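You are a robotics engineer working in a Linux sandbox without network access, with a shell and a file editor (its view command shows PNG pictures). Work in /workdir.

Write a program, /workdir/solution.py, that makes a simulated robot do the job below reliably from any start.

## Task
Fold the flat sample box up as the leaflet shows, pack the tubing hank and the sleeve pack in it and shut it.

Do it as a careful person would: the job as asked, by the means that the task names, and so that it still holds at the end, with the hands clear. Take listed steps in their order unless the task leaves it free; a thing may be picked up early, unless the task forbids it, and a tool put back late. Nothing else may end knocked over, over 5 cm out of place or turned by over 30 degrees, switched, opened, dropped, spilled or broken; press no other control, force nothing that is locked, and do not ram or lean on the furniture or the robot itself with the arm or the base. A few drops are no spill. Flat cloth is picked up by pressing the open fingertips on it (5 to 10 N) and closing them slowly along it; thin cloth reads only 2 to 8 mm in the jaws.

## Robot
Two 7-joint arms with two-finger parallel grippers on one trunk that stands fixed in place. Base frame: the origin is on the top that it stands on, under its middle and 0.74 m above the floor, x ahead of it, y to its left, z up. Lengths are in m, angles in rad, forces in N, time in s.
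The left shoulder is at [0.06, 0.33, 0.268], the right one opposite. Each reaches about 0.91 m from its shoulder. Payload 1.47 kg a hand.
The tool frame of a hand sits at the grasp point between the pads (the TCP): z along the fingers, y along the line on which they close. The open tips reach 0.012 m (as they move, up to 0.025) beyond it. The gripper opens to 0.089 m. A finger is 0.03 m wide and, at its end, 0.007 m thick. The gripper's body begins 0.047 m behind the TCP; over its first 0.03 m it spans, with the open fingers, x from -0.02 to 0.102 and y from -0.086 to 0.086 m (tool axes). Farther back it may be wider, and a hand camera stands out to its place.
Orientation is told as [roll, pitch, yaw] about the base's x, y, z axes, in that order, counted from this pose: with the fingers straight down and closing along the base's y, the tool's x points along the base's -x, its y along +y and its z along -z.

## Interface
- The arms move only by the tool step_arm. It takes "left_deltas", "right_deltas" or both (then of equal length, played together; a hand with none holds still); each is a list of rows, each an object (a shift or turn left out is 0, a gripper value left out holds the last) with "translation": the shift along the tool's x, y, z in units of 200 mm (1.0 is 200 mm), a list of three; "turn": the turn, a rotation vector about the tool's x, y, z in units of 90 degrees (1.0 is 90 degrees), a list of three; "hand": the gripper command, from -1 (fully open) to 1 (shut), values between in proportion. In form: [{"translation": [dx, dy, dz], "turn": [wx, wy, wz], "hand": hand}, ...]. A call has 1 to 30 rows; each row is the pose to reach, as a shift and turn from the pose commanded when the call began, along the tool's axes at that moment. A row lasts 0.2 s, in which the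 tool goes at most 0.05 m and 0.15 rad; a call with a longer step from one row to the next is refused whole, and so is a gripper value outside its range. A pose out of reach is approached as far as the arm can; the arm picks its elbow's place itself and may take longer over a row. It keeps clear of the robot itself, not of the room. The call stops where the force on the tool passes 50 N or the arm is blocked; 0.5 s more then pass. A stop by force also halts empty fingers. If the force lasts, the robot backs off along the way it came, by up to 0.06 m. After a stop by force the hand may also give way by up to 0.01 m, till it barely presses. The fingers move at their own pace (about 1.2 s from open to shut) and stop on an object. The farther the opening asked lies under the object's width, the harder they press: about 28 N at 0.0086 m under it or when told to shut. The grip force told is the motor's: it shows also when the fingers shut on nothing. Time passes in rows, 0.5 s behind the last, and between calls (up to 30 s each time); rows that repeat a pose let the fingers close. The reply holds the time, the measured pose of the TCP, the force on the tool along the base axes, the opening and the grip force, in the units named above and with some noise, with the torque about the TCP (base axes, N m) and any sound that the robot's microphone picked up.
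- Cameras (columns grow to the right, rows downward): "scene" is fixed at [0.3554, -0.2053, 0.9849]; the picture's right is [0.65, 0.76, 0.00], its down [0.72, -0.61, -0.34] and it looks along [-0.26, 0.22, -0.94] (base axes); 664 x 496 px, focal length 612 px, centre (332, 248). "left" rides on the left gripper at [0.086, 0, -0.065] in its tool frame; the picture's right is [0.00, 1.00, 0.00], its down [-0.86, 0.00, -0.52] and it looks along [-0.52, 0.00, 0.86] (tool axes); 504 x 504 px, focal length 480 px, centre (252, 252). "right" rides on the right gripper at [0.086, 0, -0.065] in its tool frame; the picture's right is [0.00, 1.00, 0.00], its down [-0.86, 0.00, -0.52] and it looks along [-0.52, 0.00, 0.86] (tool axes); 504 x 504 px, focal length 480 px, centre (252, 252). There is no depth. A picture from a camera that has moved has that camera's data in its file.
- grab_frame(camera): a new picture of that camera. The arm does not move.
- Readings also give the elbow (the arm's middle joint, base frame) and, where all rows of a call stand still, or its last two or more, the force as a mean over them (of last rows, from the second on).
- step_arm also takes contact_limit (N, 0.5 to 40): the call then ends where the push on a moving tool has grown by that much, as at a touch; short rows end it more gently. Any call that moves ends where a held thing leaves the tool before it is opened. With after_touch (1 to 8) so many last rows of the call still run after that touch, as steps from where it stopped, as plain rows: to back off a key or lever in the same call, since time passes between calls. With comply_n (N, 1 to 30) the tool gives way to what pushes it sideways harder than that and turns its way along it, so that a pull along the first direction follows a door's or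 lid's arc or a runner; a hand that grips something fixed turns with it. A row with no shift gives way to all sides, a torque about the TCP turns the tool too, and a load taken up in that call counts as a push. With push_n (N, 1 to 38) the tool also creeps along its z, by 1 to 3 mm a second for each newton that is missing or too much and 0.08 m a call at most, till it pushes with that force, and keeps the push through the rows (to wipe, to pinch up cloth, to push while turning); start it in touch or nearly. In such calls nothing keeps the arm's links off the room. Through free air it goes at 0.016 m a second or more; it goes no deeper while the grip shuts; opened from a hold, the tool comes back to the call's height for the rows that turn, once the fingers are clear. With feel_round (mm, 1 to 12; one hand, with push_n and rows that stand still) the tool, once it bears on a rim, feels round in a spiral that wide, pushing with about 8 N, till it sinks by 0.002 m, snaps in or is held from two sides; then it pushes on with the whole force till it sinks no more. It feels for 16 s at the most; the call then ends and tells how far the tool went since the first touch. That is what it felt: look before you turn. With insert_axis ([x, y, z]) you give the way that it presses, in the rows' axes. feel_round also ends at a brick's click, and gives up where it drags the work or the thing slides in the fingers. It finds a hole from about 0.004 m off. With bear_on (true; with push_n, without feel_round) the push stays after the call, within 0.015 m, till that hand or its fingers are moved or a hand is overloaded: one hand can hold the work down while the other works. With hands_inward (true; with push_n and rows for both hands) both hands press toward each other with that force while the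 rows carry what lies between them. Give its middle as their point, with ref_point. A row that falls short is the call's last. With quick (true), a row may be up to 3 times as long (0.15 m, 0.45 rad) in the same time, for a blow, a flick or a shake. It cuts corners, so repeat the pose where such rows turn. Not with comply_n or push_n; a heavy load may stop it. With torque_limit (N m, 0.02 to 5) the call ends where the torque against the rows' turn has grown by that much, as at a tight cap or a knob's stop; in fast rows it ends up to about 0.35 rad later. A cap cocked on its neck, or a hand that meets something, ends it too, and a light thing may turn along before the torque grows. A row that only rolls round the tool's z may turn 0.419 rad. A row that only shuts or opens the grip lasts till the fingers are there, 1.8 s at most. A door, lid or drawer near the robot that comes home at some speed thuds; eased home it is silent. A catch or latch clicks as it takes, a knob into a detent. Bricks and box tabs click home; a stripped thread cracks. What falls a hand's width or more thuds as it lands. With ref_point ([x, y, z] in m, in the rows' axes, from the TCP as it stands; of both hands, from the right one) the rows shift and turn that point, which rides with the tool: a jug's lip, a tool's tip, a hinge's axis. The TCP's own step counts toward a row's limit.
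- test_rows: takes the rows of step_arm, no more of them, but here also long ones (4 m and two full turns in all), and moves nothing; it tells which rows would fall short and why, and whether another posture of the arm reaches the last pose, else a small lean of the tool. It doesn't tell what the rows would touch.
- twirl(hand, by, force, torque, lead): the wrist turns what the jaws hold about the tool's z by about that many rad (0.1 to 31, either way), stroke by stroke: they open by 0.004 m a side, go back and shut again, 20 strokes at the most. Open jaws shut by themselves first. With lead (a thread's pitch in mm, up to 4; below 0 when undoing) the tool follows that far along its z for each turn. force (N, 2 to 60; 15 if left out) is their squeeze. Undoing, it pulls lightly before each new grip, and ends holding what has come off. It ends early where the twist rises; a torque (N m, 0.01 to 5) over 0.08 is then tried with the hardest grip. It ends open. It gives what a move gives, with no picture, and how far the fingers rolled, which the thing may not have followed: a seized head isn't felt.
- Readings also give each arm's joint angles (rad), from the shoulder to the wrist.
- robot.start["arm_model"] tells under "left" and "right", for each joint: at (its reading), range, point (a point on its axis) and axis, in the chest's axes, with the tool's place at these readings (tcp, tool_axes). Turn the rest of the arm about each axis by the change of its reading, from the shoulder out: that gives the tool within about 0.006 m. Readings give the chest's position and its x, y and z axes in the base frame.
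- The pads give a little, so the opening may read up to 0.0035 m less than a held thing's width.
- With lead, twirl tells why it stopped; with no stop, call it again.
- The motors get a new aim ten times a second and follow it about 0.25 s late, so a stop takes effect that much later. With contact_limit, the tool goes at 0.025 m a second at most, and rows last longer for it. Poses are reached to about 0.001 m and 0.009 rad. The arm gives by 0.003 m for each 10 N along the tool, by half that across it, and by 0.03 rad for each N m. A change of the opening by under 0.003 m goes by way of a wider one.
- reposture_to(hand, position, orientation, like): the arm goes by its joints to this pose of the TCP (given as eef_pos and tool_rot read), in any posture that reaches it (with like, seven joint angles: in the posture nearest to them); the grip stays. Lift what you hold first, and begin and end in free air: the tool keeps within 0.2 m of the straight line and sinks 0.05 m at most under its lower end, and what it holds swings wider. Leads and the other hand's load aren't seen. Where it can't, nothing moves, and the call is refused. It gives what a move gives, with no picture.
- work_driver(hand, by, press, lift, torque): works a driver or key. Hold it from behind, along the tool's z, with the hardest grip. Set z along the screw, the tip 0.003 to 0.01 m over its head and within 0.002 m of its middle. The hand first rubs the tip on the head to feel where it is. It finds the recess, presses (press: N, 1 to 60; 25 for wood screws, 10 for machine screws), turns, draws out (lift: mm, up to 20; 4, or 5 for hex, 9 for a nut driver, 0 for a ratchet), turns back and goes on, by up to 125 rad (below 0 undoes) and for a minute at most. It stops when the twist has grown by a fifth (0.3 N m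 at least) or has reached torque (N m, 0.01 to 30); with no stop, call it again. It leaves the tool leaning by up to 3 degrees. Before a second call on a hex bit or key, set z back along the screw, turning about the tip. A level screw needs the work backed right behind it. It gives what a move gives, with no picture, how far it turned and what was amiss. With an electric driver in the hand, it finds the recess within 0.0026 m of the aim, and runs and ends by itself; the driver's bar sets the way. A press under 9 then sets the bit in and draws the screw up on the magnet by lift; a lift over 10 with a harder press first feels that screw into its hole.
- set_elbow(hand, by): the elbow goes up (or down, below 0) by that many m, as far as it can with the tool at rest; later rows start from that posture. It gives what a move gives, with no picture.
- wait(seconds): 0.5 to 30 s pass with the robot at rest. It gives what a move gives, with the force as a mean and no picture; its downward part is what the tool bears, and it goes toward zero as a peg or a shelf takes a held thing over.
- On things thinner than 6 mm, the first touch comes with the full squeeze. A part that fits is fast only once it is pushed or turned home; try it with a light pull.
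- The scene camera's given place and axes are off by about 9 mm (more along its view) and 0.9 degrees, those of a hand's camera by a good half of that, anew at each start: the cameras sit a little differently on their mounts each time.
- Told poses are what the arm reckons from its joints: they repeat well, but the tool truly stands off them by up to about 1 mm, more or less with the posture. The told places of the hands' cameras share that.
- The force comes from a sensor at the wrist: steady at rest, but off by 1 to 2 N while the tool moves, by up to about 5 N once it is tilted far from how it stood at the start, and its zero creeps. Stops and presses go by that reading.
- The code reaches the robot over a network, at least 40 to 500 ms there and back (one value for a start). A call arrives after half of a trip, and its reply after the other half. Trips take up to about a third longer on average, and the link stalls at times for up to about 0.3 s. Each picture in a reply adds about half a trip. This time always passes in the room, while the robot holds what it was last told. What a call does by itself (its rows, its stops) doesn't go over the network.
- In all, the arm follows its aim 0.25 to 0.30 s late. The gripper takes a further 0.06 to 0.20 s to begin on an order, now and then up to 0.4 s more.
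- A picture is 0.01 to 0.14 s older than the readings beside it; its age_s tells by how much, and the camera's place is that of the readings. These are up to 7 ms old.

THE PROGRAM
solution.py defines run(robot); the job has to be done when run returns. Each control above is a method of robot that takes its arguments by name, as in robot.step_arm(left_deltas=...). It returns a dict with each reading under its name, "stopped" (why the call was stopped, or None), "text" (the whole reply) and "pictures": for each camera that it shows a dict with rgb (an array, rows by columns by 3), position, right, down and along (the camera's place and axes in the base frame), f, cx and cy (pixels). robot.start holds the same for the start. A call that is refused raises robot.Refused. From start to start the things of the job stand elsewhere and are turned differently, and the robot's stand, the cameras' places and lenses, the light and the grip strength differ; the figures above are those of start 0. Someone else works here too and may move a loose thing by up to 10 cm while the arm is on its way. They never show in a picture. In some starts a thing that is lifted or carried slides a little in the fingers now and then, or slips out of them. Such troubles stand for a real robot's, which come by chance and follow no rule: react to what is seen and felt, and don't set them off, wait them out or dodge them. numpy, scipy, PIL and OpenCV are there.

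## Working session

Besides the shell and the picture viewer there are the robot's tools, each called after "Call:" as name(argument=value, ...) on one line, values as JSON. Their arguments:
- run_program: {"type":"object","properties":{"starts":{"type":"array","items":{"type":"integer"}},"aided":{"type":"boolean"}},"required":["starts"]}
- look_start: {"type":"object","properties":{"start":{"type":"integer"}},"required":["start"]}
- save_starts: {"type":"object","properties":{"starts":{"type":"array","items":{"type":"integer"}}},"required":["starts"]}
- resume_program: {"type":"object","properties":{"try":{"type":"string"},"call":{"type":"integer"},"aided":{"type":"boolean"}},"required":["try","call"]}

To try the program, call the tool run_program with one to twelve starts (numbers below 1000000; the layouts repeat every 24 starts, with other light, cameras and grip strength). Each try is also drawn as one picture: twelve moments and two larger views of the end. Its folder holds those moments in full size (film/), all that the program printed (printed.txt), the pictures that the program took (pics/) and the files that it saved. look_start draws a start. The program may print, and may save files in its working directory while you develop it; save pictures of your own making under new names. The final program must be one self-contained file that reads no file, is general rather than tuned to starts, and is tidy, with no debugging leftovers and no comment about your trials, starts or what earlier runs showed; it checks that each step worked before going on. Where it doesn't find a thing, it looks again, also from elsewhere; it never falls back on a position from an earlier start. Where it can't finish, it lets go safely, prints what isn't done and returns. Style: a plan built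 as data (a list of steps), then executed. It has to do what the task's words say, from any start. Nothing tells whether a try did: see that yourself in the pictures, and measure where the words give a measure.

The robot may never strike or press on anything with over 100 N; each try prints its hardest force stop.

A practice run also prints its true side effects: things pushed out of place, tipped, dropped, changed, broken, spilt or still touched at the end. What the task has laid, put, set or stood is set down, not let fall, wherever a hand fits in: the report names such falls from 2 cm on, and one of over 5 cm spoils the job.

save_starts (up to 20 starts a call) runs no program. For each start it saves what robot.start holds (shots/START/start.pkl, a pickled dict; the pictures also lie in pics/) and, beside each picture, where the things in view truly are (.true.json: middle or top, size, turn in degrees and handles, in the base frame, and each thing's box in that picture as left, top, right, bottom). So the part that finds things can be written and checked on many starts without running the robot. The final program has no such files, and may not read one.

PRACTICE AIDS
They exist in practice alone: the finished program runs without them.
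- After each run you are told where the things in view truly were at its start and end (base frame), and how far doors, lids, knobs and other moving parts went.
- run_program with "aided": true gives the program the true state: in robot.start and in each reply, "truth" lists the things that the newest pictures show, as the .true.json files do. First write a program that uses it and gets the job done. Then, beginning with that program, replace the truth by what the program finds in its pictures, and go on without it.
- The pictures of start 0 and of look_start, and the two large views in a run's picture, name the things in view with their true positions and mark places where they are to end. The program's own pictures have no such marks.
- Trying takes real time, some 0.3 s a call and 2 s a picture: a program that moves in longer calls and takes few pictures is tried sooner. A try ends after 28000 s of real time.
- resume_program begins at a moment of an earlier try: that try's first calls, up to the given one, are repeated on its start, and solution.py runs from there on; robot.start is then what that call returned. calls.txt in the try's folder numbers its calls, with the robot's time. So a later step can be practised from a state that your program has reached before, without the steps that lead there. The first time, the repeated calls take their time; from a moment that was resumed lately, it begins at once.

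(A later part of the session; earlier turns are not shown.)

Call:
run_program(starts=[120,121,122,123,124,125,126,127,128,129,130,131], aided=false)

```text
start 120: the program ran to its end; ended at 948 s after 444 calls; force stops 0; side effects: none; picture: runs/091_start120/film.png
truly, at the start (base frame, m): flat sample box middle [0.168, -0.045, 0.002], turned 58.0 degrees; tubing hank middle [0.191, -0.287, 0.009], turned -128.0 degrees; flat sample box inside top [0.166, -0.044, 0.003], turned 58.0 degrees; sleeve pack middle [0.202, 0.204, 0.013], turned 30.0 degrees; flat sample box right front ear middle [0.293, -0.005, 0.002], turned to -0.0 degrees (shut 90.0, open 0.0); flat sample box right side middle [0.221, 0.041, 0.002], turned to 0.0 degrees (shut 90.0, open 0.0); flat sample box inner wall middle [0.277, -0.114, 0.002], turned to 0.0 degrees (shut 90.0, open 0.0); flat sample box wall top middle [0.258, -0.102, 0.002], turned to -0.0 degrees (shut 90.0, open 0.0); flat sample box left front ear middle [0.186, -0.176, 0.002], turned to -0.0 degrees (shut 90.0, open 0.0); flat sample box front wall middle [0.239, -0.09, 0.002], turned to -0.0 degrees (shut 90.0, open 0.0); flat sample box right back ear middle [0.15, 0.084, 0.002], turned to 0.0 degrees (shut 90.0, open 0.0); flat sample box left side middle [0.114, -0.131, 0.002], turned to 0.0 degrees (shut 90.0, open 0.0); flat sample box back wall middle [0.096, -0.001, 0.002], turned to -0.0 degrees (shut 90.0, open 0.0); flat sample box right lid wing middle [0.076, 0.119, 0.002], turned to 0.0 degrees (shut 90.0, open 0.0)
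truly, at the end (base frame, m): flat sample box middle [0.246, -0.011, 0.002], turned 39.0 degrees; tubing hank middle [0.191, -0.287, 0.009], turned -128.0 degrees; flat sample box inside top [0.245, -0.009, 0.003], turned 39.0 degrees; sleeve pack middle [0.253, 0.305, 0.013], turned 90.0 degrees; flat sample box inner wall middle [0.29, -0.065, 0.043], turned to 71.2 degrees (shut 90.0, open 0.0); flat sample box wall top middle [0.301, -0.08, 0.035], turned to 43.6 degrees (shut 90.0, open 0.0); flat sample box left front ear middle [0.24, -0.094, 0.021], turned to 89.4 degrees (shut 90.0, open 0.0); flat sample box right back ear middle [0.254, 0.074, 0.02], turned to 89.1 degrees (shut 90.0, open 0.0); flat sample box front wall middle [0.294, -0.07, 0.017], turned to 50.9 degrees (shut 90.0, open 0.0); flat sample box right side middle [0.309, 0.04, 0.021], turned to 91.7 degrees (shut 90.0, open 0.0); flat sample box left side middle [0.183, -0.061, 0.021], turned to 90.6 degrees (shut 90.0, open 0.0); flat sample box right front ear middle [0.328, -0.023, 0.02], turned to 89.6 degrees (shut 90.0, open 0.0); flat sample box right lid wing middle [0.214, 0.175, 0.002], turned to 0.0 degrees (shut 90.0, open 0.0); flat sample box back wall middle [0.194, 0.055, 0.002], turned to 0.2 degrees (shut 90.0, open 0.0); flat sample box lid middle [0.145, 0.116, 0.002], turned to -0.2 degrees (shut 90.0, open 0.0); flat sample box left back ear middle [0.162, 0.0, 0.021], turned to 89.0 degrees (shut 90.0, open 0.0)
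truly, parts that move: flat sample box right front ear turns from 90 (shut) to 0 (open) degrees: -0 at the start, -74.7 to 145.5 on the way, 89.6 at the end; flat sample box right side turns from 90 (shut) to 0 (open) degrees: 0 at the start, 0 to 159.2 on the way, 91.7 at the end; flat sample box inner wall turns from 90 (shut) to 0 (open) degrees: 0 at the start, -1.3 to 120.6 on the way, 71.2 at the end; flat sample box wall top turns from 90 (shut) to 0 (open) degrees: -0 at the start, -0 to 97.5 on the way, 43.6 at the end; flat sample box left front ear turns from 90 (shut) to 0 (open) degrees: -0 at the start, -75.1 to 144.5 on the way, 89.4 at the end; flat sample box front wall turns from 90 (shut) to 0 (open) degrees: -0 at the start, -0.1 to 91.1 on the way, 50.9 at the end; flat sample box right back ear turns from 90 (shut) to 0 (open) degrees: 0 at the start, -74.7 to 117.6 on the way, 89.1 at the end; flat sample box left side turns from 90 (shut) to 0 (open) degrees: 0 at the start, 0 to 159.4 on the way, 90.6 at the end
fold: the finger slid off the edge
fold: the finger slid off the edge
roll_in: the inner wall did not go down
roll_in: the tabs did not click home
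roll_in: the tabs did not click home
roll_in: the tabs did not click home
roll_in: the tabs did not click home
roll_in: the tabs did not click home
Stopped, as six attempts did not do it. Not done: roll the inner wall in; fold the left wing; fold the flap; fold the right wing; lift the lid off the table; raise the back wall; pack the tubing hank; pack the sleeve pack; shut the lid.

start 121: the program ran to its end; ended at 1057 s after 527 calls; force stops 0; side effects: none; picture: runs/091_start121/film.png
truly, at the start (base frame, m): flat sample box middle [0.186, -0.116, 0.002], turned 96.0 degrees; tubing hank middle [0.215, -0.3, 0.009], turned -102.0 degrees; flat sample box inside top [0.184, -0.116, 0.003], turned 96.0 degrees; sleeve pack middle [0.295, 0.16, 0.013], turned -26.0 degrees; flat sample box inner wall middle [0.315, -0.102, 0.002], turned to 0.0 degrees (shut 90.0, open 0.0); flat sample box right front ear middle [0.26, -0.007, 0.002], turned to -0.0 degrees (shut 90.0, open 0.0); flat sample box left front ear middle [0.281, -0.207, 0.002], turned to -0.0 degrees (shut 90.0, open 0.0); flat sample box wall top middle [0.292, -0.105, 0.002], turned to -0.0 degrees (shut 90.0, open 0.0); flat sample box front wall middle [0.269, -0.107, 0.002], turned to -0.0 degrees (shut 90.0, open 0.0); flat sample box left side middle [0.197, -0.216, 0.002], turned to 0.0 degrees (shut 90.0, open 0.0)
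truly, at the end (base frame, m): flat sample box middle [0.207, -0.058, 0.002], turned -1.0 degrees; flat sample box inside top [0.207, -0.057, 0.003], turned -1.0 degrees; flat sample box wall top middle [0.205, -0.119, 0.041], turned to 88.2 degrees (shut 90.0, open 0.0); flat sample box lid middle [0.207, -0.051, 0.039], turned to 94.4 degrees (shut 90.0, open 0.0); flat sample box right lid wing middle [0.284, -0.055, 0.025], turned to 88.9 degrees (shut 90.0, open 0.0); flat sample box lid flap middle [0.206, -0.111, 0.023], turned to 84.8 degrees (shut 90.0, open 0.0); flat sample box inner wall middle [0.205, -0.116, 0.022], turned to 90.9 degrees (shut 90.0, open 0.0); flat sample box front wall middle [0.205, -0.123, 0.021], turned to 89.2 degrees (shut 90.0, open 0.0); flat sample box right side middle [0.287, -0.06, 0.021], turned to 92.0 degrees (shut 90.0, open 0.0); flat sample box back wall middle [0.208, 0.007, 0.021], turned to 86.8 degrees (shut 90.0, open 0.0); flat sample box left lid wing middle [0.13, -0.052, 0.025], turned to 91.9 degrees (shut 90.0, open 0.0); flat sample box left side middle [0.125, -0.057, 0.021], turned to 90.2 degrees (shut 90.0, open 0.0); yellow probe sleeve middle [0.302, 0.399, 0.007], turned -90.0 degrees; green probe sleeve middle [0.206, 0.406, 0.007], turned -90.0 degrees; red probe sleeve middle [0.254, 0.434, 0.007], turned -90.0 degrees
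truly, parts that move: flat sample box inner wall turns from 90 (shut) to 0 (open) degrees: 0 at the start, -1.3 to 108.5 on the way, 90.9 at the end; flat sample box right front ear turns from 90 (shut) to 0 (open) degrees: -0 at the start, -75 to 146.1 on the way, 89.5 at the end; flat sample box left front ear turns from 90 (shut) to 0 (open) degrees: -0 at the start, -74.2 to 145.9 on the way, 89.5 at the end; flat sample box wall top turns from 90 (shut) to 0 (open) degrees: -0 at the start, -0 to 98.5 on the way, 88.2 at the end; flat sample box front wall turns from 90 (shut) to 0 (open) degrees: -0 at the start, -0 to 91.1 on the way, 89.2 at the end; flat sample box left side turns from 90 (shut) to 0 (open) degrees: 0 at the start, 0 to 159.1 on the way, 90.2 at the end; flat sample box right side turns from 90 (shut) to 0 (open) degrees: 0 at the start, -0.1 to 159.3 on the way, 92 at the end; flat sample box left back ear turns from 90 (shut) to 0 (open) degrees: 0 at the start, -74.2 to 115.9 on the way, 89.3 at the end
put_aside: a move fell short: stopped in row 10 (left hand): the held thing left the tool; the commanded pose is now the measured one
fold: the finger slid off the edge
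fold: the finger slid off the edge
The box is folded, packed and shut.

start 122: the program ran to its end; ended at 1140 s after 477 calls; force stops 0; side effects: none; picture: runs/091_start122/film.png
truly, at the start (base frame, m): flat sample box middle [0.205, -0.06, 0.002], turned 64.0 degrees; tubing hank middle [0.226, -0.322, 0.009], turned 129.0 degrees; flat sample box inside top [0.203, -0.06, 0.003], turned 64.0 degrees; sleeve pack middle [0.001, 0.148, 0.013], turned 129.0 degrees; flat sample box right front ear middle [0.325, -0.007, 0.002], turned to -0.0 degrees (shut 90.0, open 0.0); flat sample box inner wall middle [0.321, -0.117, 0.002], turned to 0.0 degrees (shut 90.0, open 0.0); flat sample box wall top middle [0.3, -0.107, 0.002], turned to -0.0 degrees (shut 90.0, open 0.0); flat sample box front wall middle [0.28, -0.097, 0.002], turned to -0.0 degrees (shut 90.0, open 0.0); flat sample box right side middle [0.249, 0.031, 0.002], turned to 0.0 degrees (shut 90.0, open 0.0); flat sample box left front ear middle [0.237, -0.188, 0.002], turned to -0.0 degrees (shut 90.0, open 0.0); flat sample box right back ear middle [0.174, 0.067, 0.002], turned to 0.0 degrees (shut 90.0, open 0.0)
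truly, at the end (base frame, m): flat sample box middle [0.206, -0.058, 0.002], turned -2.0 degrees; flat sample box inside top [0.206, -0.056, 0.003], turned -2.0 degrees; flat sample box wall top middle [0.205, -0.119, 0.041], turned to 88.2 degrees (shut 90.0, open 0.0); flat sample box lid middle [0.206, -0.051, 0.04], turned to 94.1 degrees (shut 90.0, open 0.0); flat sample box right lid wing middle [0.283, -0.055, 0.025], turned to 93.1 degrees (shut 90.0, open 0.0); flat sample box lid flap middle [0.205, -0.111, 0.023], turned to 85.2 degrees (shut 90.0, open 0.0); flat sample box right side middle [0.287, -0.06, 0.021], turned to 92.0 degrees (shut 90.0, open 0.0); flat sample box inner wall middle [0.205, -0.115, 0.022], turned to 90.8 degrees (shut 90.0, open 0.0); flat sample box front wall middle [0.205, -0.123, 0.021], turned to 89.2 degrees (shut 90.0, open 0.0); flat sample box back wall middle [0.208, 0.007, 0.021], turned to 86.8 degrees (shut 90.0, open 0.0); flat sample box left lid wing middle [0.13, -0.051, 0.025], turned to 94.0 degrees (shut 90.0, open 0.0); flat sample box left side middle [0.125, -0.056, 0.021], turned to 90.4 degrees (shut 90.0, open 0.0); yellow probe sleeve middle [0.252, 0.449, 0.007], turned -90.0 degrees
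truly, parts that move: flat sample box right front ear turns from 90 (shut) to 0 (open) degrees: -0 at the start, -76.6 to 142.6 on the way, 89.5 at the end; flat sample box inner wall turns from 90 (shut) to 0 (open) degrees: 0 at the start, -0.6 to 109.4 on the way, 90.8 at the end; flat sample box wall top turns from 90 (shut) to 0 (open) degrees: -0 at the start, -0 to 99 on the way, 88.2 at the end; flat sample box front wall turns from 90 (shut) to 0 (open) degrees: -0 at the start, -0 to 91.2 on the way, 89.2 at the end; flat sample box right side turns from 90 (shut) to 0 (open) degrees: 0 at the start, 0 to 159.8 on the way, 92 at the end; flat sample box left front ear turns from 90 (shut) to 0 (open) degrees: -0 at the start, -74.9 to 147.3 on the way, 89.5 at the end; flat sample box right back ear turns from 90 (shut) to 0 (open) degrees: 0 at the start, -76.5 to 117.7 on the way, 89.4 at the end; flat sample box right lid wing turns from 90 (shut) to 0 (open) degrees: 0 at the start, 0 to 170.7 on the way, 93.1 at the end
roll_in: the inner wall did not go down
The box is folded, packed and shut.

start 123: the program ran to its end; ended at 1062 s after 507 calls; force stops 1, the hardest at 50 N; side effects: none; picture: runs/091_start123/film.png
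truly, at the start (base frame, m): flat sample box middle [0.197, -0.048, 0.002], turned 94.0 degrees; tubing hank middle [0.203, -0.279, 0.009], turned -18.0 degrees; flat sample box inside top [0.195, -0.048, 0.003], turned 94.0 degrees; sleeve pack middle [0.032, 0.187, 0.013], turned 43.0 degrees; flat sample box inner wall middle [0.326, -0.04, 0.002], turned to 0.0 degrees (shut 90.0, open 0.0); flat sample box right front ear middle [0.276, 0.058, 0.002], turned to -0.0 degrees (shut 90.0, open 0.0); flat sample box wall top middle [0.304, -0.042, 0.002], turned to -0.0 degrees (shut 90.0, open 0.0); flat sample box front wall middle [0.281, -0.043, 0.002], turned to -0.0 degrees (shut 90.0, open 0.0); flat sample box left front ear middle [0.288, -0.144, 0.002], turned to -0.0 degrees (shut 90.0, open 0.0); flat sample box right side middle [0.191, 0.053, 0.002], turned to 0.0 degrees (shut 90.0, open 0.0); flat sample box left side middle [0.203, -0.149, 0.002], turned to 0.0 degrees (shut 90.0, open 0.0); flat sample box left back ear middle [0.121, -0.154, 0.002], turned to 0.0 degrees (shut 90.0, open 0.0); flat sample box right back ear middle [0.108, 0.047, 0.002], turned to 0.0 degrees (shut 90.0, open 0.0); flat sample box back wall middle [0.113, -0.053, 0.002], turned to -0.0 degrees (shut 90.0, open 0.0)
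truly, at the end (base frame, m): flat sample box middle [0.208, -0.066, 0.002], turned -1.0 degrees; flat sample box inside top [0.208, -0.064, 0.003], turned -1.0 degrees; flat sample box wall top middle [0.208, -0.127, 0.041], turned to 88.5 degrees (shut 90.0, open 0.0); flat sample box lid middle [0.208, -0.059, 0.041], turned to 93.1 degrees (shut 90.0, open 0.0); flat sample box right lid wing middle [0.285, -0.062, 0.026], turned to 92.6 degrees (shut 90.0, open 0.0); flat sample box lid flap middle [0.208, -0.119, 0.026], turned to 85.9 degrees (shut 90.0, open 0.0); flat sample box right side middle [0.289, -0.067, 0.021], turned to 92.0 degrees (shut 90.0, open 0.0); flat sample box inner wall middle [0.208, -0.123, 0.022], turned to 90.5 degrees (shut 90.0, open 0.0); flat sample box front wall middle [0.208, -0.13, 0.021], turned to 89.2 degrees (shut 90.0, open 0.0); flat sample box back wall middle [0.209, -0.001, 0.021], turned to 86.7 degrees (shut 90.0, open 0.0); flat sample box left lid wing middle [0.132, -0.06, 0.026], turned to 93.0 degrees (shut 90.0, open 0.0); flat sample box left side middle [0.127, -0.065, 0.021], turned to 90.2 degrees (shut 90.0, open 0.0); yellow probe sleeve middle [0.252, 0.449, 0.007], turned -90.0 degrees
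truly, parts that move: flat sample box inner wall turns from 90 (shut) to 0 (open) degrees: 0 at the start, -1.4 to 108.4 on the way, 90.5 at the end; flat sample box right front ear turns from 90 (shut) to 0 (open) degrees: -0 at the start, -75.7 to 144.8 on the way, 89.5 at the end; flat sample box wall top turns from 90 (shut) to 0 (open) degrees: -0 at the start, -0 to 98.3 on the way, 88.5 at the end; flat sample box front wall turns from 90 (shut) to 0 (open) degrees: -0 at the start, -0.1 to 91 on the way, 89.2 at the end; flat sample box left front ear turns from 90 (shut) to 0 (open) degrees: -0 at the start, -72.9 to 147.1 on the way, 89.5 at the end; flat sample box right side turns from 90 (shut) to 0 (open) degrees: 0 at the start, -0.1 to 159.6 on the way, 92 at the end; flat sample box left side turns from 90 (shut) to 0 (open) degrees: 0 at the start, 0 to 158.7 on the way, 90.2 at the end; flat sample box left back ear turns from 90 (shut) to 0 (open) degrees: 0 at the start, -72.8 to 114.3 on the way, 89.3 at the end
fold: the finger slid off the edge
fold: the finger slid off the edge
lift_lid: a move fell short: stopped in row 7 (right hand): the force on the tool passed its limit at 50 N (the readings are from after the stop); the commanded pose is now the measured one
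The box is folded, packed and shut.

start 124: the program ran to its end; ended at 1107 s after 487 calls; force stops 0; side effects: none; picture: runs/091_start124/film.png
truly, at the start (base frame, m): flat sample box middle [0.165, -0.039, 0.002], turned 110.0 degrees; tubing hank middle [0.261, -0.258, 0.009], turned 168.0 degrees; flat sample box inside top [0.164, -0.04, 0.003], turned 110.0 degrees; sleeve pack middle [0.206, 0.204, 0.013], turned -92.0 degrees; flat sample box inner wall middle [0.286, 0.006, 0.002], turned to 0.0 degrees (shut 90.0, open 0.0); flat sample box wall top middle [0.265, -0.002, 0.002], turned to -0.0 degrees (shut 90.0, open 0.0); flat sample box front wall middle [0.244, -0.01, 0.002], turned to -0.0 degrees (shut 90.0, open 0.0); flat sample box right front ear middle [0.21, 0.085, 0.002], turned to -0.0 degrees (shut 90.0, open 0.0); flat sample box left front ear middle [0.28, -0.104, 0.002], turned to -0.0 degrees (shut 90.0, open 0.0); flat sample box right side middle [0.13, 0.056, 0.002], turned to 0.0 degrees (shut 90.0, open 0.0); flat sample box left side middle [0.2, -0.134, 0.002], turned to 0.0 degrees (shut 90.0, open 0.0)
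truly, at the end (base frame, m): flat sample box middle [0.206, -0.059, 0.002], turned -1.0 degrees; flat sample box inside top [0.206, -0.057, 0.003], turned -1.0 degrees; flat sample box wall top middle [0.206, -0.12, 0.041], turned to 88.3 degrees (shut 90.0, open 0.0); flat sample box lid middle [0.206, -0.052, 0.041], turned to 92.8 degrees (shut 90.0, open 0.0); flat sample box lid flap middle [0.206, -0.111, 0.026], turned to 86.2 degrees (shut 90.0, open 0.0); flat sample box right lid wing middle [0.282, -0.055, 0.027], turned to 94.1 degrees (shut 90.0, open 0.0); flat sample box inner wall middle [0.206, -0.116, 0.022], turned to 90.7 degrees (shut 90.0, open 0.0); flat sample box right side middle [0.287, -0.06, 0.021], turned to 92.0 degrees (shut 90.0, open 0.0); flat sample box front wall middle [0.206, -0.123, 0.021], turned to 89.2 degrees (shut 90.0, open 0.0); flat sample box back wall middle [0.207, 0.007, 0.021], turned to 86.7 degrees (shut 90.0, open 0.0); flat sample box left lid wing middle [0.13, -0.053, 0.027], turned to 93.6 degrees (shut 90.0, open 0.0); flat sample box left side middle [0.125, -0.058, 0.021], turned to 90.1 degrees (shut 90.0, open 0.0); yellow probe sleeve middle [0.252, 0.449, 0.007], turned -90.0 degrees
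truly, parts that move: flat sample box inner wall turns from 90 (shut) to 0 (open) degrees: 0 at the start, 0 to 108.7 on the way, 90.7 at the end; flat sample box wall top turns from 90 (shut) to 0 (open) degrees: -0 at the start, -0.2 to 98.4 on the way, 88.3 at the end; flat sample box front wall turns from 90 (shut) to 0 (open) degrees: -0 at the start, -0 to 91 on the way, 89.2 at the end; flat sample box right front ear turns from 90 (shut) to 0 (open) degrees: -0 at the start, -74.7 to 148.1 on the way, 89.5 at the end; flat sample box left front ear turns from 90 (shut) to 0 (open) degrees: -0 at the start, -75.1 to 146.7 on the way, 89.5 at the end; flat sample box right side turns from 90 (shut) to 0 (open) degrees: 0 at the start, 0 to 159.2 on the way, 92 at the end; flat sample box left side turns from 90 (shut) to 0 (open) degrees: 0 at the start, 0 to 159.4 on the way, 90.1 at the end; flat sample box left back ear turns from 90 (shut) to 0 (open) degrees: 0 at the start, -75 to 115.2 on the way, 89.3 at the end
fold: the finger slid off the edge
The box is folded, packed and shut.

start 125: the program ran to its end; ended at 1027 s after 482 calls; force stops 0; side effects: none; picture: runs/091_start125/film.png
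truly, at the start (base frame, m): flat sample box middle [0.159, -0.019, 0.002], turned 99.0 degrees; tubing hank middle [0.196, -0.301, 0.009], turned -92.0 degrees; flat sample box inside top [0.158, -0.019, 0.003], turned 99.0 degrees; sleeve pack middle [0.106, 0.161, 0.013], turned 65.0 degrees; flat sample box inner wall middle [0.287, 0.001, 0.002], turned to 0.0 degrees (shut 90.0, open 0.0); flat sample box wall top middle [0.265, -0.002, 0.002], turned to -0.0 degrees (shut 90.0, open 0.0); flat sample box front wall middle [0.242, -0.006, 0.002], turned to -0.0 degrees (shut 90.0, open 0.0); flat sample box right front ear middle [0.227, 0.094, 0.002], turned to -0.0 degrees (shut 90.0, open 0.0); flat sample box left front ear middle [0.259, -0.106, 0.002], turned to -0.0 degrees (shut 90.0, open 0.0); flat sample box right side middle [0.144, 0.081, 0.002], turned to 0.0 degrees (shut 90.0, open 0.0); flat sample box left side middle [0.175, -0.119, 0.002], turned to 0.0 degrees (shut 90.0, open 0.0)
truly, at the end (base frame, m): flat sample box middle [0.206, -0.058, 0.002], turned -1.0 degrees; flat sample box inside top [0.206, -0.056, 0.003], turned -1.0 degrees; flat sample box wall top middle [0.206, -0.119, 0.041], turned to 88.1 degrees (shut 90.0, open 0.0); flat sample box lid middle [0.207, -0.051, 0.04], turned to 93.9 degrees (shut 90.0, open 0.0); flat sample box right lid wing middle [0.283, -0.054, 0.025], turned to 92.0 degrees (shut 90.0, open 0.0); flat sample box lid flap middle [0.206, -0.111, 0.024], turned to 85.2 degrees (shut 90.0, open 0.0); flat sample box inner wall middle [0.206, -0.115, 0.022], turned to 91.1 degrees (shut 90.0, open 0.0); flat sample box front wall middle [0.206, -0.123, 0.021], turned to 89.2 degrees (shut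 90.0, open 0.0); flat sample box right side middle [0.287, -0.059, 0.021], turned to 91.9 degrees (shut 90.0, open 0.0); flat sample box back wall middle [0.207, 0.007, 0.021], turned to 86.8 degrees (shut 90.0, open 0.0); flat sample box left lid wing middle [0.13, -0.052, 0.025], turned to 92.7 degrees (shut 90.0, open 0.0); flat sample box left side middle [0.125, -0.057, 0.021], turned to 90.2 degrees (shut 90.0, open 0.0); yellow probe sleeve middle [0.252, 0.449, 0.007], turned -90.0 degrees
truly, parts that move: flat sample box inner wall turns from 90 (shut) to 0 (open) degrees: 0 at the start, -0.9 to 109.2 on the way, 91.1 at the end; flat sample box wall top turns from 90 (shut) to 0 (open) degrees: -0 at the start, -0 to 98.7 on the way, 88.1 at the end; flat sample box front wall turns from 90 (shut) to 0 (open) degrees: -0 at the start, -0 to 90.7 on the way, 89.2 at the end; flat sample box right front ear turns from 90 (shut) to 0 (open) degrees: -0 at the start, -75.8 to 137.1 on the way, 89.5 at the end; flat sample box left front ear turns from 90 (shut) to 0 (open) degrees: -0 at the start, -73.8 to 147.2 on the way, 89.5 at the end; flat sample box right side turns from 90 (shut) to 0 (open) degrees: 0 at the start, 0 to 159.6 on the way, 91.9 at the end; flat sample box left side turns from 90 (shut) to 0 (open) degrees: 0 at the start, 0 to 159 on the way, 90.2 at the end; flat sample box right back ear turns from 90 (shut) to 0 (open) degrees: 0 at the start, -75.7 to 117.7 on the way, 89.4 at the end
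fold: the finger slid off the edge
The box is folded, packed and shut.

start 126: the program ran to its end; ended at 1086 s after 497 calls; force stops 0; side effects: none; picture: runs/091_start126/film.png
truly, at the start (base frame, m): flat sample box middle [0.165, -0.048, 0.002], turned 106.0 degrees; tubing hank middle [0.252, -0.227, 0.009], turned 100.0 degrees; flat sample box inside top [0.164, -0.049, 0.003], turned 106.0 degrees; sleeve pack middle [0.113, 0.159, 0.013], turned -71.0 degrees; flat sample box inner wall middle [0.29, -0.013, 0.002], turned to 0.0 degrees (shut 90.0, open 0.0); flat sample box wall top middle [0.268, -0.019, 0.002], turned to -0.0 degrees (shut 90.0, open 0.0); flat sample box left front ear middle [0.275, -0.122, 0.002], turned to -0.0 degrees (shut 90.0, open 0.0); flat sample box front wall middle [0.246, -0.025, 0.002], turned to -0.0 degrees (shut 90.0, open 0.0); flat sample box right front ear middle [0.219, 0.072, 0.002], turned to -0.0 degrees (shut 90.0, open 0.0); flat sample box left side middle [0.193, -0.146, 0.002], turned to 0.0 degrees (shut 90.0, open 0.0); flat sample box right side middle [0.138, 0.049, 0.002], turned to 0.0 degrees (shut 90.0, open 0.0); flat sample box left back ear middle [0.113, -0.168, 0.002], turned to 0.0 degrees (shut 90.0, open 0.0)
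truly, at the end (base frame, m): flat sample box middle [0.208, -0.058, 0.002], turned -1.0 degrees; flat sample box inside top [0.208, -0.056, 0.003], turned -1.0 degrees; flat sample box wall top middle [0.207, -0.119, 0.041], turned to 87.4 degrees (shut 90.0, open 0.0); flat sample box lid middle [0.208, -0.051, 0.041], turned to 92.9 degrees (shut 90.0, open 0.0); flat sample box lid flap middle [0.207, -0.111, 0.026], turned to 86.1 degrees (shut 90.0, open 0.0); flat sample box right lid wing middle [0.284, -0.055, 0.027], turned to 92.5 degrees (shut 90.0, open 0.0); flat sample box inner wall middle [0.207, -0.115, 0.022], turned to 91.7 degrees (shut 90.0, open 0.0); flat sample box front wall middle [0.207, -0.122, 0.021], turned to 89.2 degrees (shut 90.0, open 0.0); flat sample box right side middle [0.289, -0.059, 0.021], turned to 91.8 degrees (shut 90.0, open 0.0); flat sample box back wall middle [0.209, 0.007, 0.021], turned to 86.7 degrees (shut 90.0, open 0.0); flat sample box left lid wing middle [0.132, -0.052, 0.027], turned to 92.5 degrees (shut 90.0, open 0.0); flat sample box left side middle [0.127, -0.056, 0.021], turned to 90.1 degrees (shut 90.0, open 0.0); yellow probe sleeve middle [0.252, 0.449, 0.007], turned -90.0 degrees
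truly, parts that move: flat sample box inner wall turns from 90 (shut) to 0 (open) degrees: 0 at the start, -1.3 to 108.1 on the way, 91.7 at the end; flat sample box wall top turns from 90 (shut) to 0 (open) degrees: -0 at the start, -0 to 97.9 on the way, 87.4 at the end; flat sample box left front ear turns from 90 (shut) to 0 (open) degrees: -0 at the start, -74.3 to 144.6 on the way, 89.5 at the end; flat sample box front wall turns from 90 (shut) to 0 (open) degrees: -0 at the start, -0 to 91.5 on the way, 89.2 at the end; flat sample box right front ear turns from 90 (shut) to 0 (open) degrees: -0 at the start, -74.8 to 146.7 on the way, 89.5 at the end; flat sample box left side turns from 90 (shut) to 0 (open) degrees: 0 at the start, 0 to 159.1 on the way, 90.1 at the end; flat sample box right side turns from 90 (shut) to 0 (open) degrees: 0 at the start, -0.1 to 159.3 on the way, 91.8 at the end; flat sample box left back ear turns from 90 (shut) to 0 (open) degrees: 0 at the start, -74.3 to 115.4 on the way, 89.3 at the end
fold: the finger slid off the edge
The box is folded, packed and shut.

start 127: the program ran to its end; ended at 1308 s after 526 calls; force stops 0; side effects: none; picture: runs/091_start127/film.png
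truly, at the start (base frame, m): flat sample box middle [0.161, -0.041, 0.002], turned 82.0 degrees; tubing hank middle [0.185, -0.273, 0.009], turned -148.0 degrees; flat sample box inside top [0.159, -0.041, 0.003], turned 82.0 degrees; sleeve pack middle [0.218, 0.22, 0.013], turned 33.0 degrees; flat sample box right front ear middle [0.26, 0.046, 0.002], turned to -0.0 degrees (shut 90.0, open 0.0); flat sample box left front ear middle [0.23, -0.153, 0.002], turned to -0.0 degrees (shut 90.0, open 0.0); flat sample box inner wall middle [0.289, -0.06, 0.002], turned to 0.0 degrees (shut 90.0, open 0.0); flat sample box wall top middle [0.267, -0.057, 0.002], turned to -0.0 degrees (shut 90.0, open 0.0); flat sample box front wall middle [0.244, -0.053, 0.002], turned to -0.0 degrees (shut 90.0, open 0.0); flat sample box right side middle [0.176, 0.059, 0.002], turned to 0.0 degrees (shut 90.0, open 0.0); flat sample box left side middle [0.146, -0.141, 0.002], turned to 0.0 degrees (shut 90.0, open 0.0); flat sample box right back ear middle [0.094, 0.071, 0.002], turned to 0.0 degrees (shut 90.0, open 0.0)
truly, at the end (base frame, m): flat sample box middle [0.205, -0.057, 0.002], turned 0.0 degrees; flat sample box inside top [0.205, -0.056, 0.003], turned 0.0 degrees; flat sample box wall top middle [0.205, -0.118, 0.041], turned to 89.9 degrees (shut 90.0, open 0.0); flat sample box lid middle [0.205, -0.05, 0.04], turned to 93.9 degrees (shut 90.0, open 0.0); flat sample box right lid wing middle [0.281, -0.052, 0.025], turned to 92.7 degrees (shut 90.0, open 0.0); flat sample box lid flap middle [0.205, -0.11, 0.024], turned to 85.3 degrees (shut 90.0, open 0.0); flat sample box front wall middle [0.205, -0.122, 0.021], turned to 89.2 degrees (shut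 90.0, open 0.0); flat sample box inner wall middle [0.205, -0.114, 0.021], turned to 89.2 degrees (shut 90.0, open 0.0); flat sample box right side middle [0.286, -0.057, 0.021], turned to 91.9 degrees (shut 90.0, open 0.0); flat sample box back wall middle [0.205, 0.008, 0.021], turned to 86.8 degrees (shut 90.0, open 0.0); flat sample box left lid wing middle [0.129, -0.053, 0.025], turned to 94.7 degrees (shut 90.0, open 0.0); flat sample box left side middle [0.124, -0.058, 0.021], turned to 90.6 degrees (shut 90.0, open 0.0); yellow probe sleeve middle [0.252, 0.449, 0.007], turned -90.0 degrees
truly, parts that move: flat sample box right front ear turns from 90 (shut) to 0 (open) degrees: -0 at the start, -75 to 139.4 on the way, 89.5 at the end; flat sample box left front ear turns from 90 (shut) to 0 (open) degrees: -0 at the start, -74.6 to 141.2 on the way, 89.5 at the end; flat sample box inner wall turns from 90 (shut) to 0 (open) degrees: 0 at the start, -1.3 to 106.8 on the way, 89.2 at the end; flat sample box wall top turns from 90 (shut) to 0 (open) degrees: -0 at the start, -0 to 99 on the way, 89.9 at the end; flat sample box front wall turns from 90 (shut) to 0 (open) degrees: -0 at the start, -0 to 91 on the way, 89.2 at the end; flat sample box right side turns from 90 (shut) to 0 (open) degrees: 0 at the start, 0 to 159.3 on the way, 91.9 at the end; flat sample box left side turns from 90 (shut) to 0 (open) degrees: 0 at the start, 0 to 159.2 on the way, 90.6 at the end; flat sample box right back ear turns from 90 (shut) to 0 (open) degrees: 0 at the start, -75 to 118.2 on the way, 89.4 at the end
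fold: the finger slid off the edge
roll_in: the inner wall did not go down
pack: the tubing hank slid in the fingers
pack: the fingers did not get the sleeve pack
The box is folded, packed and shut.

start 128: the program ran to its end; ended at 1018 s after 481 calls; force stops 0; side effects: none; picture: runs/091_start128/film.png
truly, at the start (base frame, m): flat sample box middle [0.216, -0.059, 0.002], turned 74.0 degrees; tubing hank middle [0.186, -0.371, 0.009], turned 162.0 degrees; flat sample box inside top [0.214, -0.059, 0.003], turned 74.0 degrees; sleeve pack middle [0.223, 0.15, 0.013], turned -159.0 degrees; flat sample box right front ear middle [0.325, 0.014, 0.002], turned to -0.0 degrees (shut 90.0, open 0.0); flat sample box inner wall middle [0.34, -0.095, 0.002], turned to 0.0 degrees (shut 90.0, open 0.0); flat sample box wall top middle [0.318, -0.089, 0.002], turned to -0.0 degrees (shut 90.0, open 0.0); flat sample box front wall middle [0.296, -0.082, 0.002], turned to -0.0 degrees (shut 90.0, open 0.0); flat sample box right side middle [0.244, 0.038, 0.002], turned to 0.0 degrees (shut 90.0, open 0.0); flat sample box left front ear middle [0.27, -0.18, 0.002], turned to -0.0 degrees (shut 90.0, open 0.0); flat sample box right back ear middle [0.164, 0.061, 0.002], turned to 0.0 degrees (shut 90.0, open 0.0)
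truly, at the end (base frame, m): flat sample box middle [0.206, -0.06, 0.002], turned 0.0 degrees; flat sample box inside top [0.206, -0.058, 0.003], turned 0.0 degrees; flat sample box wall top middle [0.205, -0.121, 0.041], turned to 89.0 degrees (shut 90.0, open 0.0); flat sample box lid middle [0.206, -0.053, 0.04], turned to 93.4 degrees (shut 90.0, open 0.0); flat sample box right lid wing middle [0.282, -0.056, 0.026], turned to 91.6 degrees (shut 90.0, open 0.0); flat sample box lid flap middle [0.205, -0.112, 0.025], turned to 85.7 degrees (shut 90.0, open 0.0); flat sample box right side middle [0.287, -0.06, 0.021], turned to 92.0 degrees (shut 90.0, open 0.0); flat sample box inner wall middle [0.205, -0.117, 0.021], turned to 90.0 degrees (shut 90.0, open 0.0); flat sample box front wall middle [0.205, -0.124, 0.021], turned to 89.2 degrees (shut 90.0, open 0.0); flat sample box back wall middle [0.206, 0.006, 0.021], turned to 86.7 degrees (shut 90.0, open 0.0); flat sample box left lid wing middle [0.129, -0.054, 0.026], turned to 92.7 degrees (shut 90.0, open 0.0); flat sample box left side middle [0.124, -0.059, 0.021], turned to 90.3 degrees (shut 90.0, open 0.0); yellow probe sleeve middle [0.302, 0.399, 0.007], turned -90.0 degrees; green probe sleeve middle [0.206, 0.406, 0.007], turned -90.0 degrees; red probe sleeve middle [0.254, 0.434, 0.007], turned -90.0 degrees
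truly, parts that move: flat sample box right front ear turns from 90 (shut) to 0 (open) degrees: -0 at the start, -75.5 to 146.3 on the way, 89.5 at the end; flat sample box inner wall turns from 90 (shut) to 0 (open) degrees: 0 at the start, -0.7 to 108.5 on the way, 90 at the end; flat sample box wall top turns from 90 (shut) to 0 (open) degrees: -0 at the start, -0 to 99.1 on the way, 89 at the end; flat sample box front wall turns from 90 (shut) to 0 (open) degrees: -0 at the start, -0 to 91.1 on the way, 89.2 at the end; flat sample box right side turns from 90 (shut) to 0 (open) degrees: 0 at the start, 0 to 159.5 on the way, 92 at the end; flat sample box left front ear turns from 90 (shut) to 0 (open) degrees: -0 at the start, -73 to 150.5 on the way, 89.5 at the end; flat sample box right back ear turns from 90 (shut) to 0 (open) degrees: 0 at the start, -75.5 to 116.7 on the way, 89.4 at the end; flat sample box right lid wing turns from 90 (shut) to 0 (open) degrees: 0 at the start, 0 to 169.6 on the way, 91.6 at the end
fold: the finger slid off the edge
roll_in: the inner wall did not go down
The box is folded, packed and shut.

start 129: the program ran to its end; ended at 1031 s after 487 calls; force stops 0; side effects: none; picture: runs/091_start129/film.png
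truly, at the start (base frame, m): flat sample box middle [0.197, -0.016, 0.002], turned 103.0 degrees; tubing hank middle [0.152, -0.256, 0.009], turned 91.0 degrees; flat sample box inside top [0.195, -0.016, 0.003], turned 103.0 degrees; sleeve pack middle [0.151, 0.253, 0.013], turned -135.0 degrees; flat sample box right front ear middle [0.256, 0.102, 0.002], turned to -0.0 degrees (shut 90.0, open 0.0); flat sample box inner wall middle [0.323, 0.015, 0.002], turned to 0.0 degrees (shut 90.0, open 0.0); flat sample box wall top middle [0.301, 0.009, 0.002], turned to -0.0 degrees (shut 90.0, open 0.0); flat sample box left front ear middle [0.303, -0.094, 0.002], turned to -0.0 degrees (shut 90.0, open 0.0); flat sample box front wall middle [0.278, 0.004, 0.002], turned to -0.0 degrees (shut 90.0, open 0.0); flat sample box left side middle [0.221, -0.114, 0.002], turned to 0.0 degrees (shut 90.0, open 0.0); flat sample box right side middle [0.173, 0.083, 0.002], turned to 0.0 degrees (shut 90.0, open 0.0); flat sample box left back ear middle [0.14, -0.133, 0.002], turned to 0.0 degrees (shut 90.0, open 0.0); flat sample box right back ear middle [0.093, 0.063, 0.002], turned to 0.0 degrees (shut 90.0, open 0.0)
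truly, at the end (base frame, m): flat sample box middle [0.207, -0.058, 0.002], turned -1.0 degrees; flat sample box inside top [0.207, -0.057, 0.003], turned -1.0 degrees; flat sample box wall top middle [0.207, -0.119, 0.041], turned to 91.1 degrees (shut 90.0, open 0.0); flat sample box lid middle [0.208, -0.051, 0.039], turned to 94.6 degrees (shut 90.0, open 0.0); flat sample box right lid wing middle [0.284, -0.054, 0.025], turned to 93.7 degrees (shut 90.0, open 0.0); flat sample box lid flap middle [0.207, -0.111, 0.022], turned to 84.7 degrees (shut 90.0, open 0.0); flat sample box front wall middle [0.207, -0.123, 0.021], turned to 89.2 degrees (shut 90.0, open 0.0); flat sample box inner wall middle [0.207, -0.115, 0.021], turned to 87.9 degrees (shut 90.0, open 0.0); flat sample box right side middle [0.288, -0.059, 0.021], turned to 92.0 degrees (shut 90.0, open 0.0); flat sample box back wall middle [0.208, 0.007, 0.021], turned to 86.9 degrees (shut 90.0, open 0.0); flat sample box left lid wing middle [0.131, -0.052, 0.025], turned to 92.4 degrees (shut 90.0, open 0.0); flat sample box left side middle [0.126, -0.057, 0.021], turned to 90.5 degrees (shut 90.0, open 0.0); yellow probe sleeve middle [0.252, 0.449, 0.007], turned -90.0 degrees
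truly, parts that move: flat sample box right front ear turns from 90 (shut) to 0 (open) degrees: -0 at the start, -74.7 to 141.8 on the way, 89.5 at the end; flat sample box inner wall turns from 90 (shut) to 0 (open) degrees: 0 at the start, -1.4 to 107.4 on the way, 87.9 at the end; flat sample box wall top turns from 90 (shut) to 0 (open) degrees: -0 at the start, -0 to 99.1 on the way, 91.1 at the end; flat sample box left front ear turns from 90 (shut) to 0 (open) degrees: -0 at the start, -75.5 to 145.6 on the way, 89.5 at the end; flat sample box front wall turns from 90 (shut) to 0 (open) degrees: -0 at the start, -0.1 to 91.1 on the way, 89.2 at the end; flat sample box left side turns from 90 (shut) to 0 (open) degrees: 0 at the start, 0 to 159.5 on the way, 90.5 at the end; flat sample box right side turns from 90 (shut) to 0 (open) degrees: 0 at the start, -0.1 to 159.2 on the way, 92 at the end; flat sample box left back ear turns from 90 (shut) to 0 (open) degrees: 0 at the start, -75.5 to 113.3 on the way, 89.3 at the end
fold: the finger slid off the edge
roll_in: the inner wall did not go down
The box is folded, packed and shut.

start 130: the program ran to its end; ended at 1140 s after 506 calls; force stops 0; side effects: none; picture: runs/091_start130/film.png
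truly, at the start (base frame, m): flat sample box middle [0.175, -0.083, 0.002], turned 82.0 degrees; tubing hank middle [0.257, -0.316, 0.009], turned 44.0 degrees; flat sample box inside top [0.174, -0.083, 0.003], turned 82.0 degrees; sleeve pack middle [0.023, 0.104, 0.013], turned -99.0 degrees; flat sample box inner wall middle [0.303, -0.101, 0.002], turned to 0.0 degrees (shut 90.0, open 0.0); flat sample box wall top middle [0.281, -0.098, 0.002], turned to -0.0 degrees (shut 90.0, open 0.0); flat sample box right front ear middle [0.274, 0.005, 0.002], turned to -0.0 degrees (shut 90.0, open 0.0); flat sample box front wall middle [0.258, -0.095, 0.002], turned to -0.0 degrees (shut 90.0, open 0.0); flat sample box left front ear middle [0.245, -0.195, 0.002], turned to -0.0 degrees (shut 90.0, open 0.0); flat sample box right side middle [0.19, 0.017, 0.002], turned to 0.0 degrees (shut 90.0, open 0.0); flat sample box left side middle [0.161, -0.183, 0.002], turned to 0.0 degrees (shut 90.0, open 0.0); flat sample box right back ear middle [0.108, 0.029, 0.002], turned to 0.0 degrees (shut 90.0, open 0.0); flat sample box back wall middle [0.092, -0.071, 0.002], turned to -0.0 degrees (shut 90.0, open 0.0)
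truly, at the end (base frame, m): flat sample box middle [0.21, -0.058, 0.002], turned -2.0 degrees; flat sample box inside top [0.21, -0.057, 0.003], turned -2.0 degrees; flat sample box wall top middle [0.208, -0.119, 0.041], turned to 88.5 degrees (shut 90.0, open 0.0); flat sample box lid middle [0.21, -0.051, 0.041], turned to 93.2 degrees (shut 90.0, open 0.0); flat sample box right lid wing middle [0.286, -0.056, 0.026], turned to 94.0 degrees (shut 90.0, open 0.0); flat sample box lid flap middle [0.208, -0.111, 0.026], turned to 85.9 degrees (shut 90.0, open 0.0); flat sample box inner wall middle [0.208, -0.116, 0.022], turned to 90.5 degrees (shut 90.0, open 0.0); flat sample box front wall middle [0.208, -0.123, 0.021], turned to 89.2 degrees (shut 90.0, open 0.0); flat sample box right side middle [0.29, -0.061, 0.021], turned to 91.8 degrees (shut 90.0, open 0.0); flat sample box back wall middle [0.212, 0.007, 0.021], turned to 86.7 degrees (shut 90.0, open 0.0); flat sample box left lid wing middle [0.133, -0.051, 0.026], turned to 92.8 degrees (shut 90.0, open 0.0); flat sample box left side middle [0.128, -0.056, 0.021], turned to 90.2 degrees (shut 90.0, open 0.0); yellow probe sleeve middle [0.252, 0.399, 0.007], turned -90.0 degrees; blue probe sleeve middle [0.3, 0.426, 0.007], turned -90.0 degrees; green probe sleeve middle [0.156, 0.406, 0.007], turned -90.0 degrees; red probe sleeve middle [0.204, 0.434, 0.007], turned -90.0 degrees
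truly, parts that move: flat sample box inner wall turns from 90 (shut) to 0 (open) degrees: 0 at the start, -0.4 to 108.2 on the way, 90.5 at the end; flat sample box wall top turns from 90 (shut) to 0 (open) degrees: -0 at the start, -0 to 98.9 on the way, 88.5 at the end; flat sample box right front ear turns from 90 (shut) to 0 (open) degrees: -0 at the start, -76.7 to 145.2 on the way, 89.5 at the end; flat sample box front wall turns from 90 (shut) to 0 (open) degrees: -0 at the start, -0 to 91 on the way, 89.2 at the end; flat sample box left front ear turns from 90 (shut) to 0 (open) degrees: -0 at the start, -74 to 147.9 on the way, 89.5 at the end; flat sample box right side turns from 90 (shut) to 0 (open) degrees: 0 at the start, -0.1 to 159.9 on the way, 91.8 at the end; flat sample box left side turns from 90 (shut) to 0 (open) degrees: 0 at the start, 0 to 159 on the way, 90.2 at the end; flat sample box right back ear turns from 90 (shut) to 0 (open) degrees: 0 at the start, -76.6 to 114.1 on the way, 89.4 at the end
fold: the finger slid off the edge
roll_in: the inner wall did not go down
The box is folded, packed and shut.

start 131: the program ran to its end; ended at 1059 s after 490 calls; force stops 0; side effects: none; picture: runs/091_start131/film.png
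truly, at the start (base frame, m): flat sample box middle [0.189, -0.04, 0.002], turned 76.0 degrees; tubing hank middle [0.216, -0.278, 0.009], turned 152.0 degrees; flat sample box inside top [0.188, -0.039, 0.003], turned 76.0 degrees; sleeve pack middle [0.108, 0.175, 0.013], turned 106.0 degrees; flat sample box right front ear middle [0.296, 0.037, 0.002], turned to -0.0 degrees (shut 90.0, open 0.0); flat sample box inner wall middle [0.315, -0.071, 0.002], turned to 0.0 degrees (shut 90.0, open 0.0); flat sample box wall top middle [0.293, -0.066, 0.002], turned to -0.0 degrees (shut 90.0, open 0.0); flat sample box front wall middle [0.271, -0.06, 0.002], turned to -0.0 degrees (shut 90.0, open 0.0); flat sample box right side middle [0.214, 0.058, 0.002], turned to 0.0 degrees (shut 90.0, open 0.0); flat sample box left front ear middle [0.247, -0.158, 0.002], turned to -0.0 degrees (shut 90.0, open 0.0); flat sample box right back ear middle [0.133, 0.078, 0.002], turned to 0.0 degrees (shut 90.0, open 0.0); flat sample box left side middle [0.165, -0.138, 0.002], turned to 0.0 degrees (shut 90.0, open 0.0)
truly, at the end (base frame, m): flat sample box middle [0.206, -0.057, 0.002], turned -1.0 degrees; flat sample box inside top [0.206, -0.055, 0.003], turned -1.0 degrees; flat sample box wall top middle [0.205, -0.118, 0.041], turned to 87.8 degrees (shut 90.0, open 0.0); flat sample box lid middle [0.206, -0.05, 0.041], turned to 93.0 degrees (shut 90.0, open 0.0); flat sample box lid flap middle [0.205, -0.11, 0.026], turned to 86.1 degrees (shut 90.0, open 0.0); flat sample box right lid wing middle [0.283, -0.054, 0.027], turned to 92.4 degrees (shut 90.0, open 0.0); flat sample box inner wall middle [0.205, -0.114, 0.022], turned to 91.3 degrees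 (shut 90.0, open 0.0); flat sample box front wall middle [0.205, -0.121, 0.021], turned to 89.2 degrees (shut 90.0, open 0.0); flat sample box right side middle [0.287, -0.058, 0.021], turned to 92.0 degrees (shut 90.0, open 0.0); flat sample box back wall middle [0.207, 0.008, 0.021], turned to 86.7 degrees (shut 90.0, open 0.0); flat sample box left lid wing middle [0.13, -0.051, 0.027], turned to 92.9 degrees (shut 90.0, open 0.0); flat sample box left side middle [0.125, -0.055, 0.021], turned to 90.3 degrees (shut 90.0, open 0.0); yellow probe sleeve middle [0.252, 0.449, 0.007], turned -90.0 degrees
truly, parts that move: flat sample box right front ear turns from 90 (shut) to 0 (open) degrees: -0 at the start, -74.9 to 145 on the way, 89.5 at the end; flat sample box inner wall turns from 90 (shut) to 0 (open) degrees: 0 at the start, -0.9 to 108.3 on the way, 91.3 at the end; flat sample box wall top turns from 90 (shut) to 0 (open) degrees: -0 at the start, -0.8 to 98.3 on the way, 87.8 at the end; flat sample box front wall turns from 90 (shut) to 0 (open) degrees: -0 at the start, -0 to 91.1 on the way, 89.2 at the end; flat sample box right side turns from 90 (shut) to 0 (open) degrees: 0 at the start, 0 to 159.3 on the way, 92 at the end; flat sample box left front ear turns from 90 (shut) to 0 (open) degrees: -0 at the start, -73.5 to 146.8 on the way, 89.5 at the end; flat sample box right back ear turns from 90 (shut) to 0 (open) degrees: 0 at the start, -74.9 to 116.8 on the way, 89.4 at the end; flat sample box left side turns from 90 (shut) to 0 (open) degrees: 0 at the start, 0 to 158.9 on the way, 90.3 at the end
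fold: the finger slid off the edge
fold: the finger slid off the edge
The box is folded, packed and shut.
```

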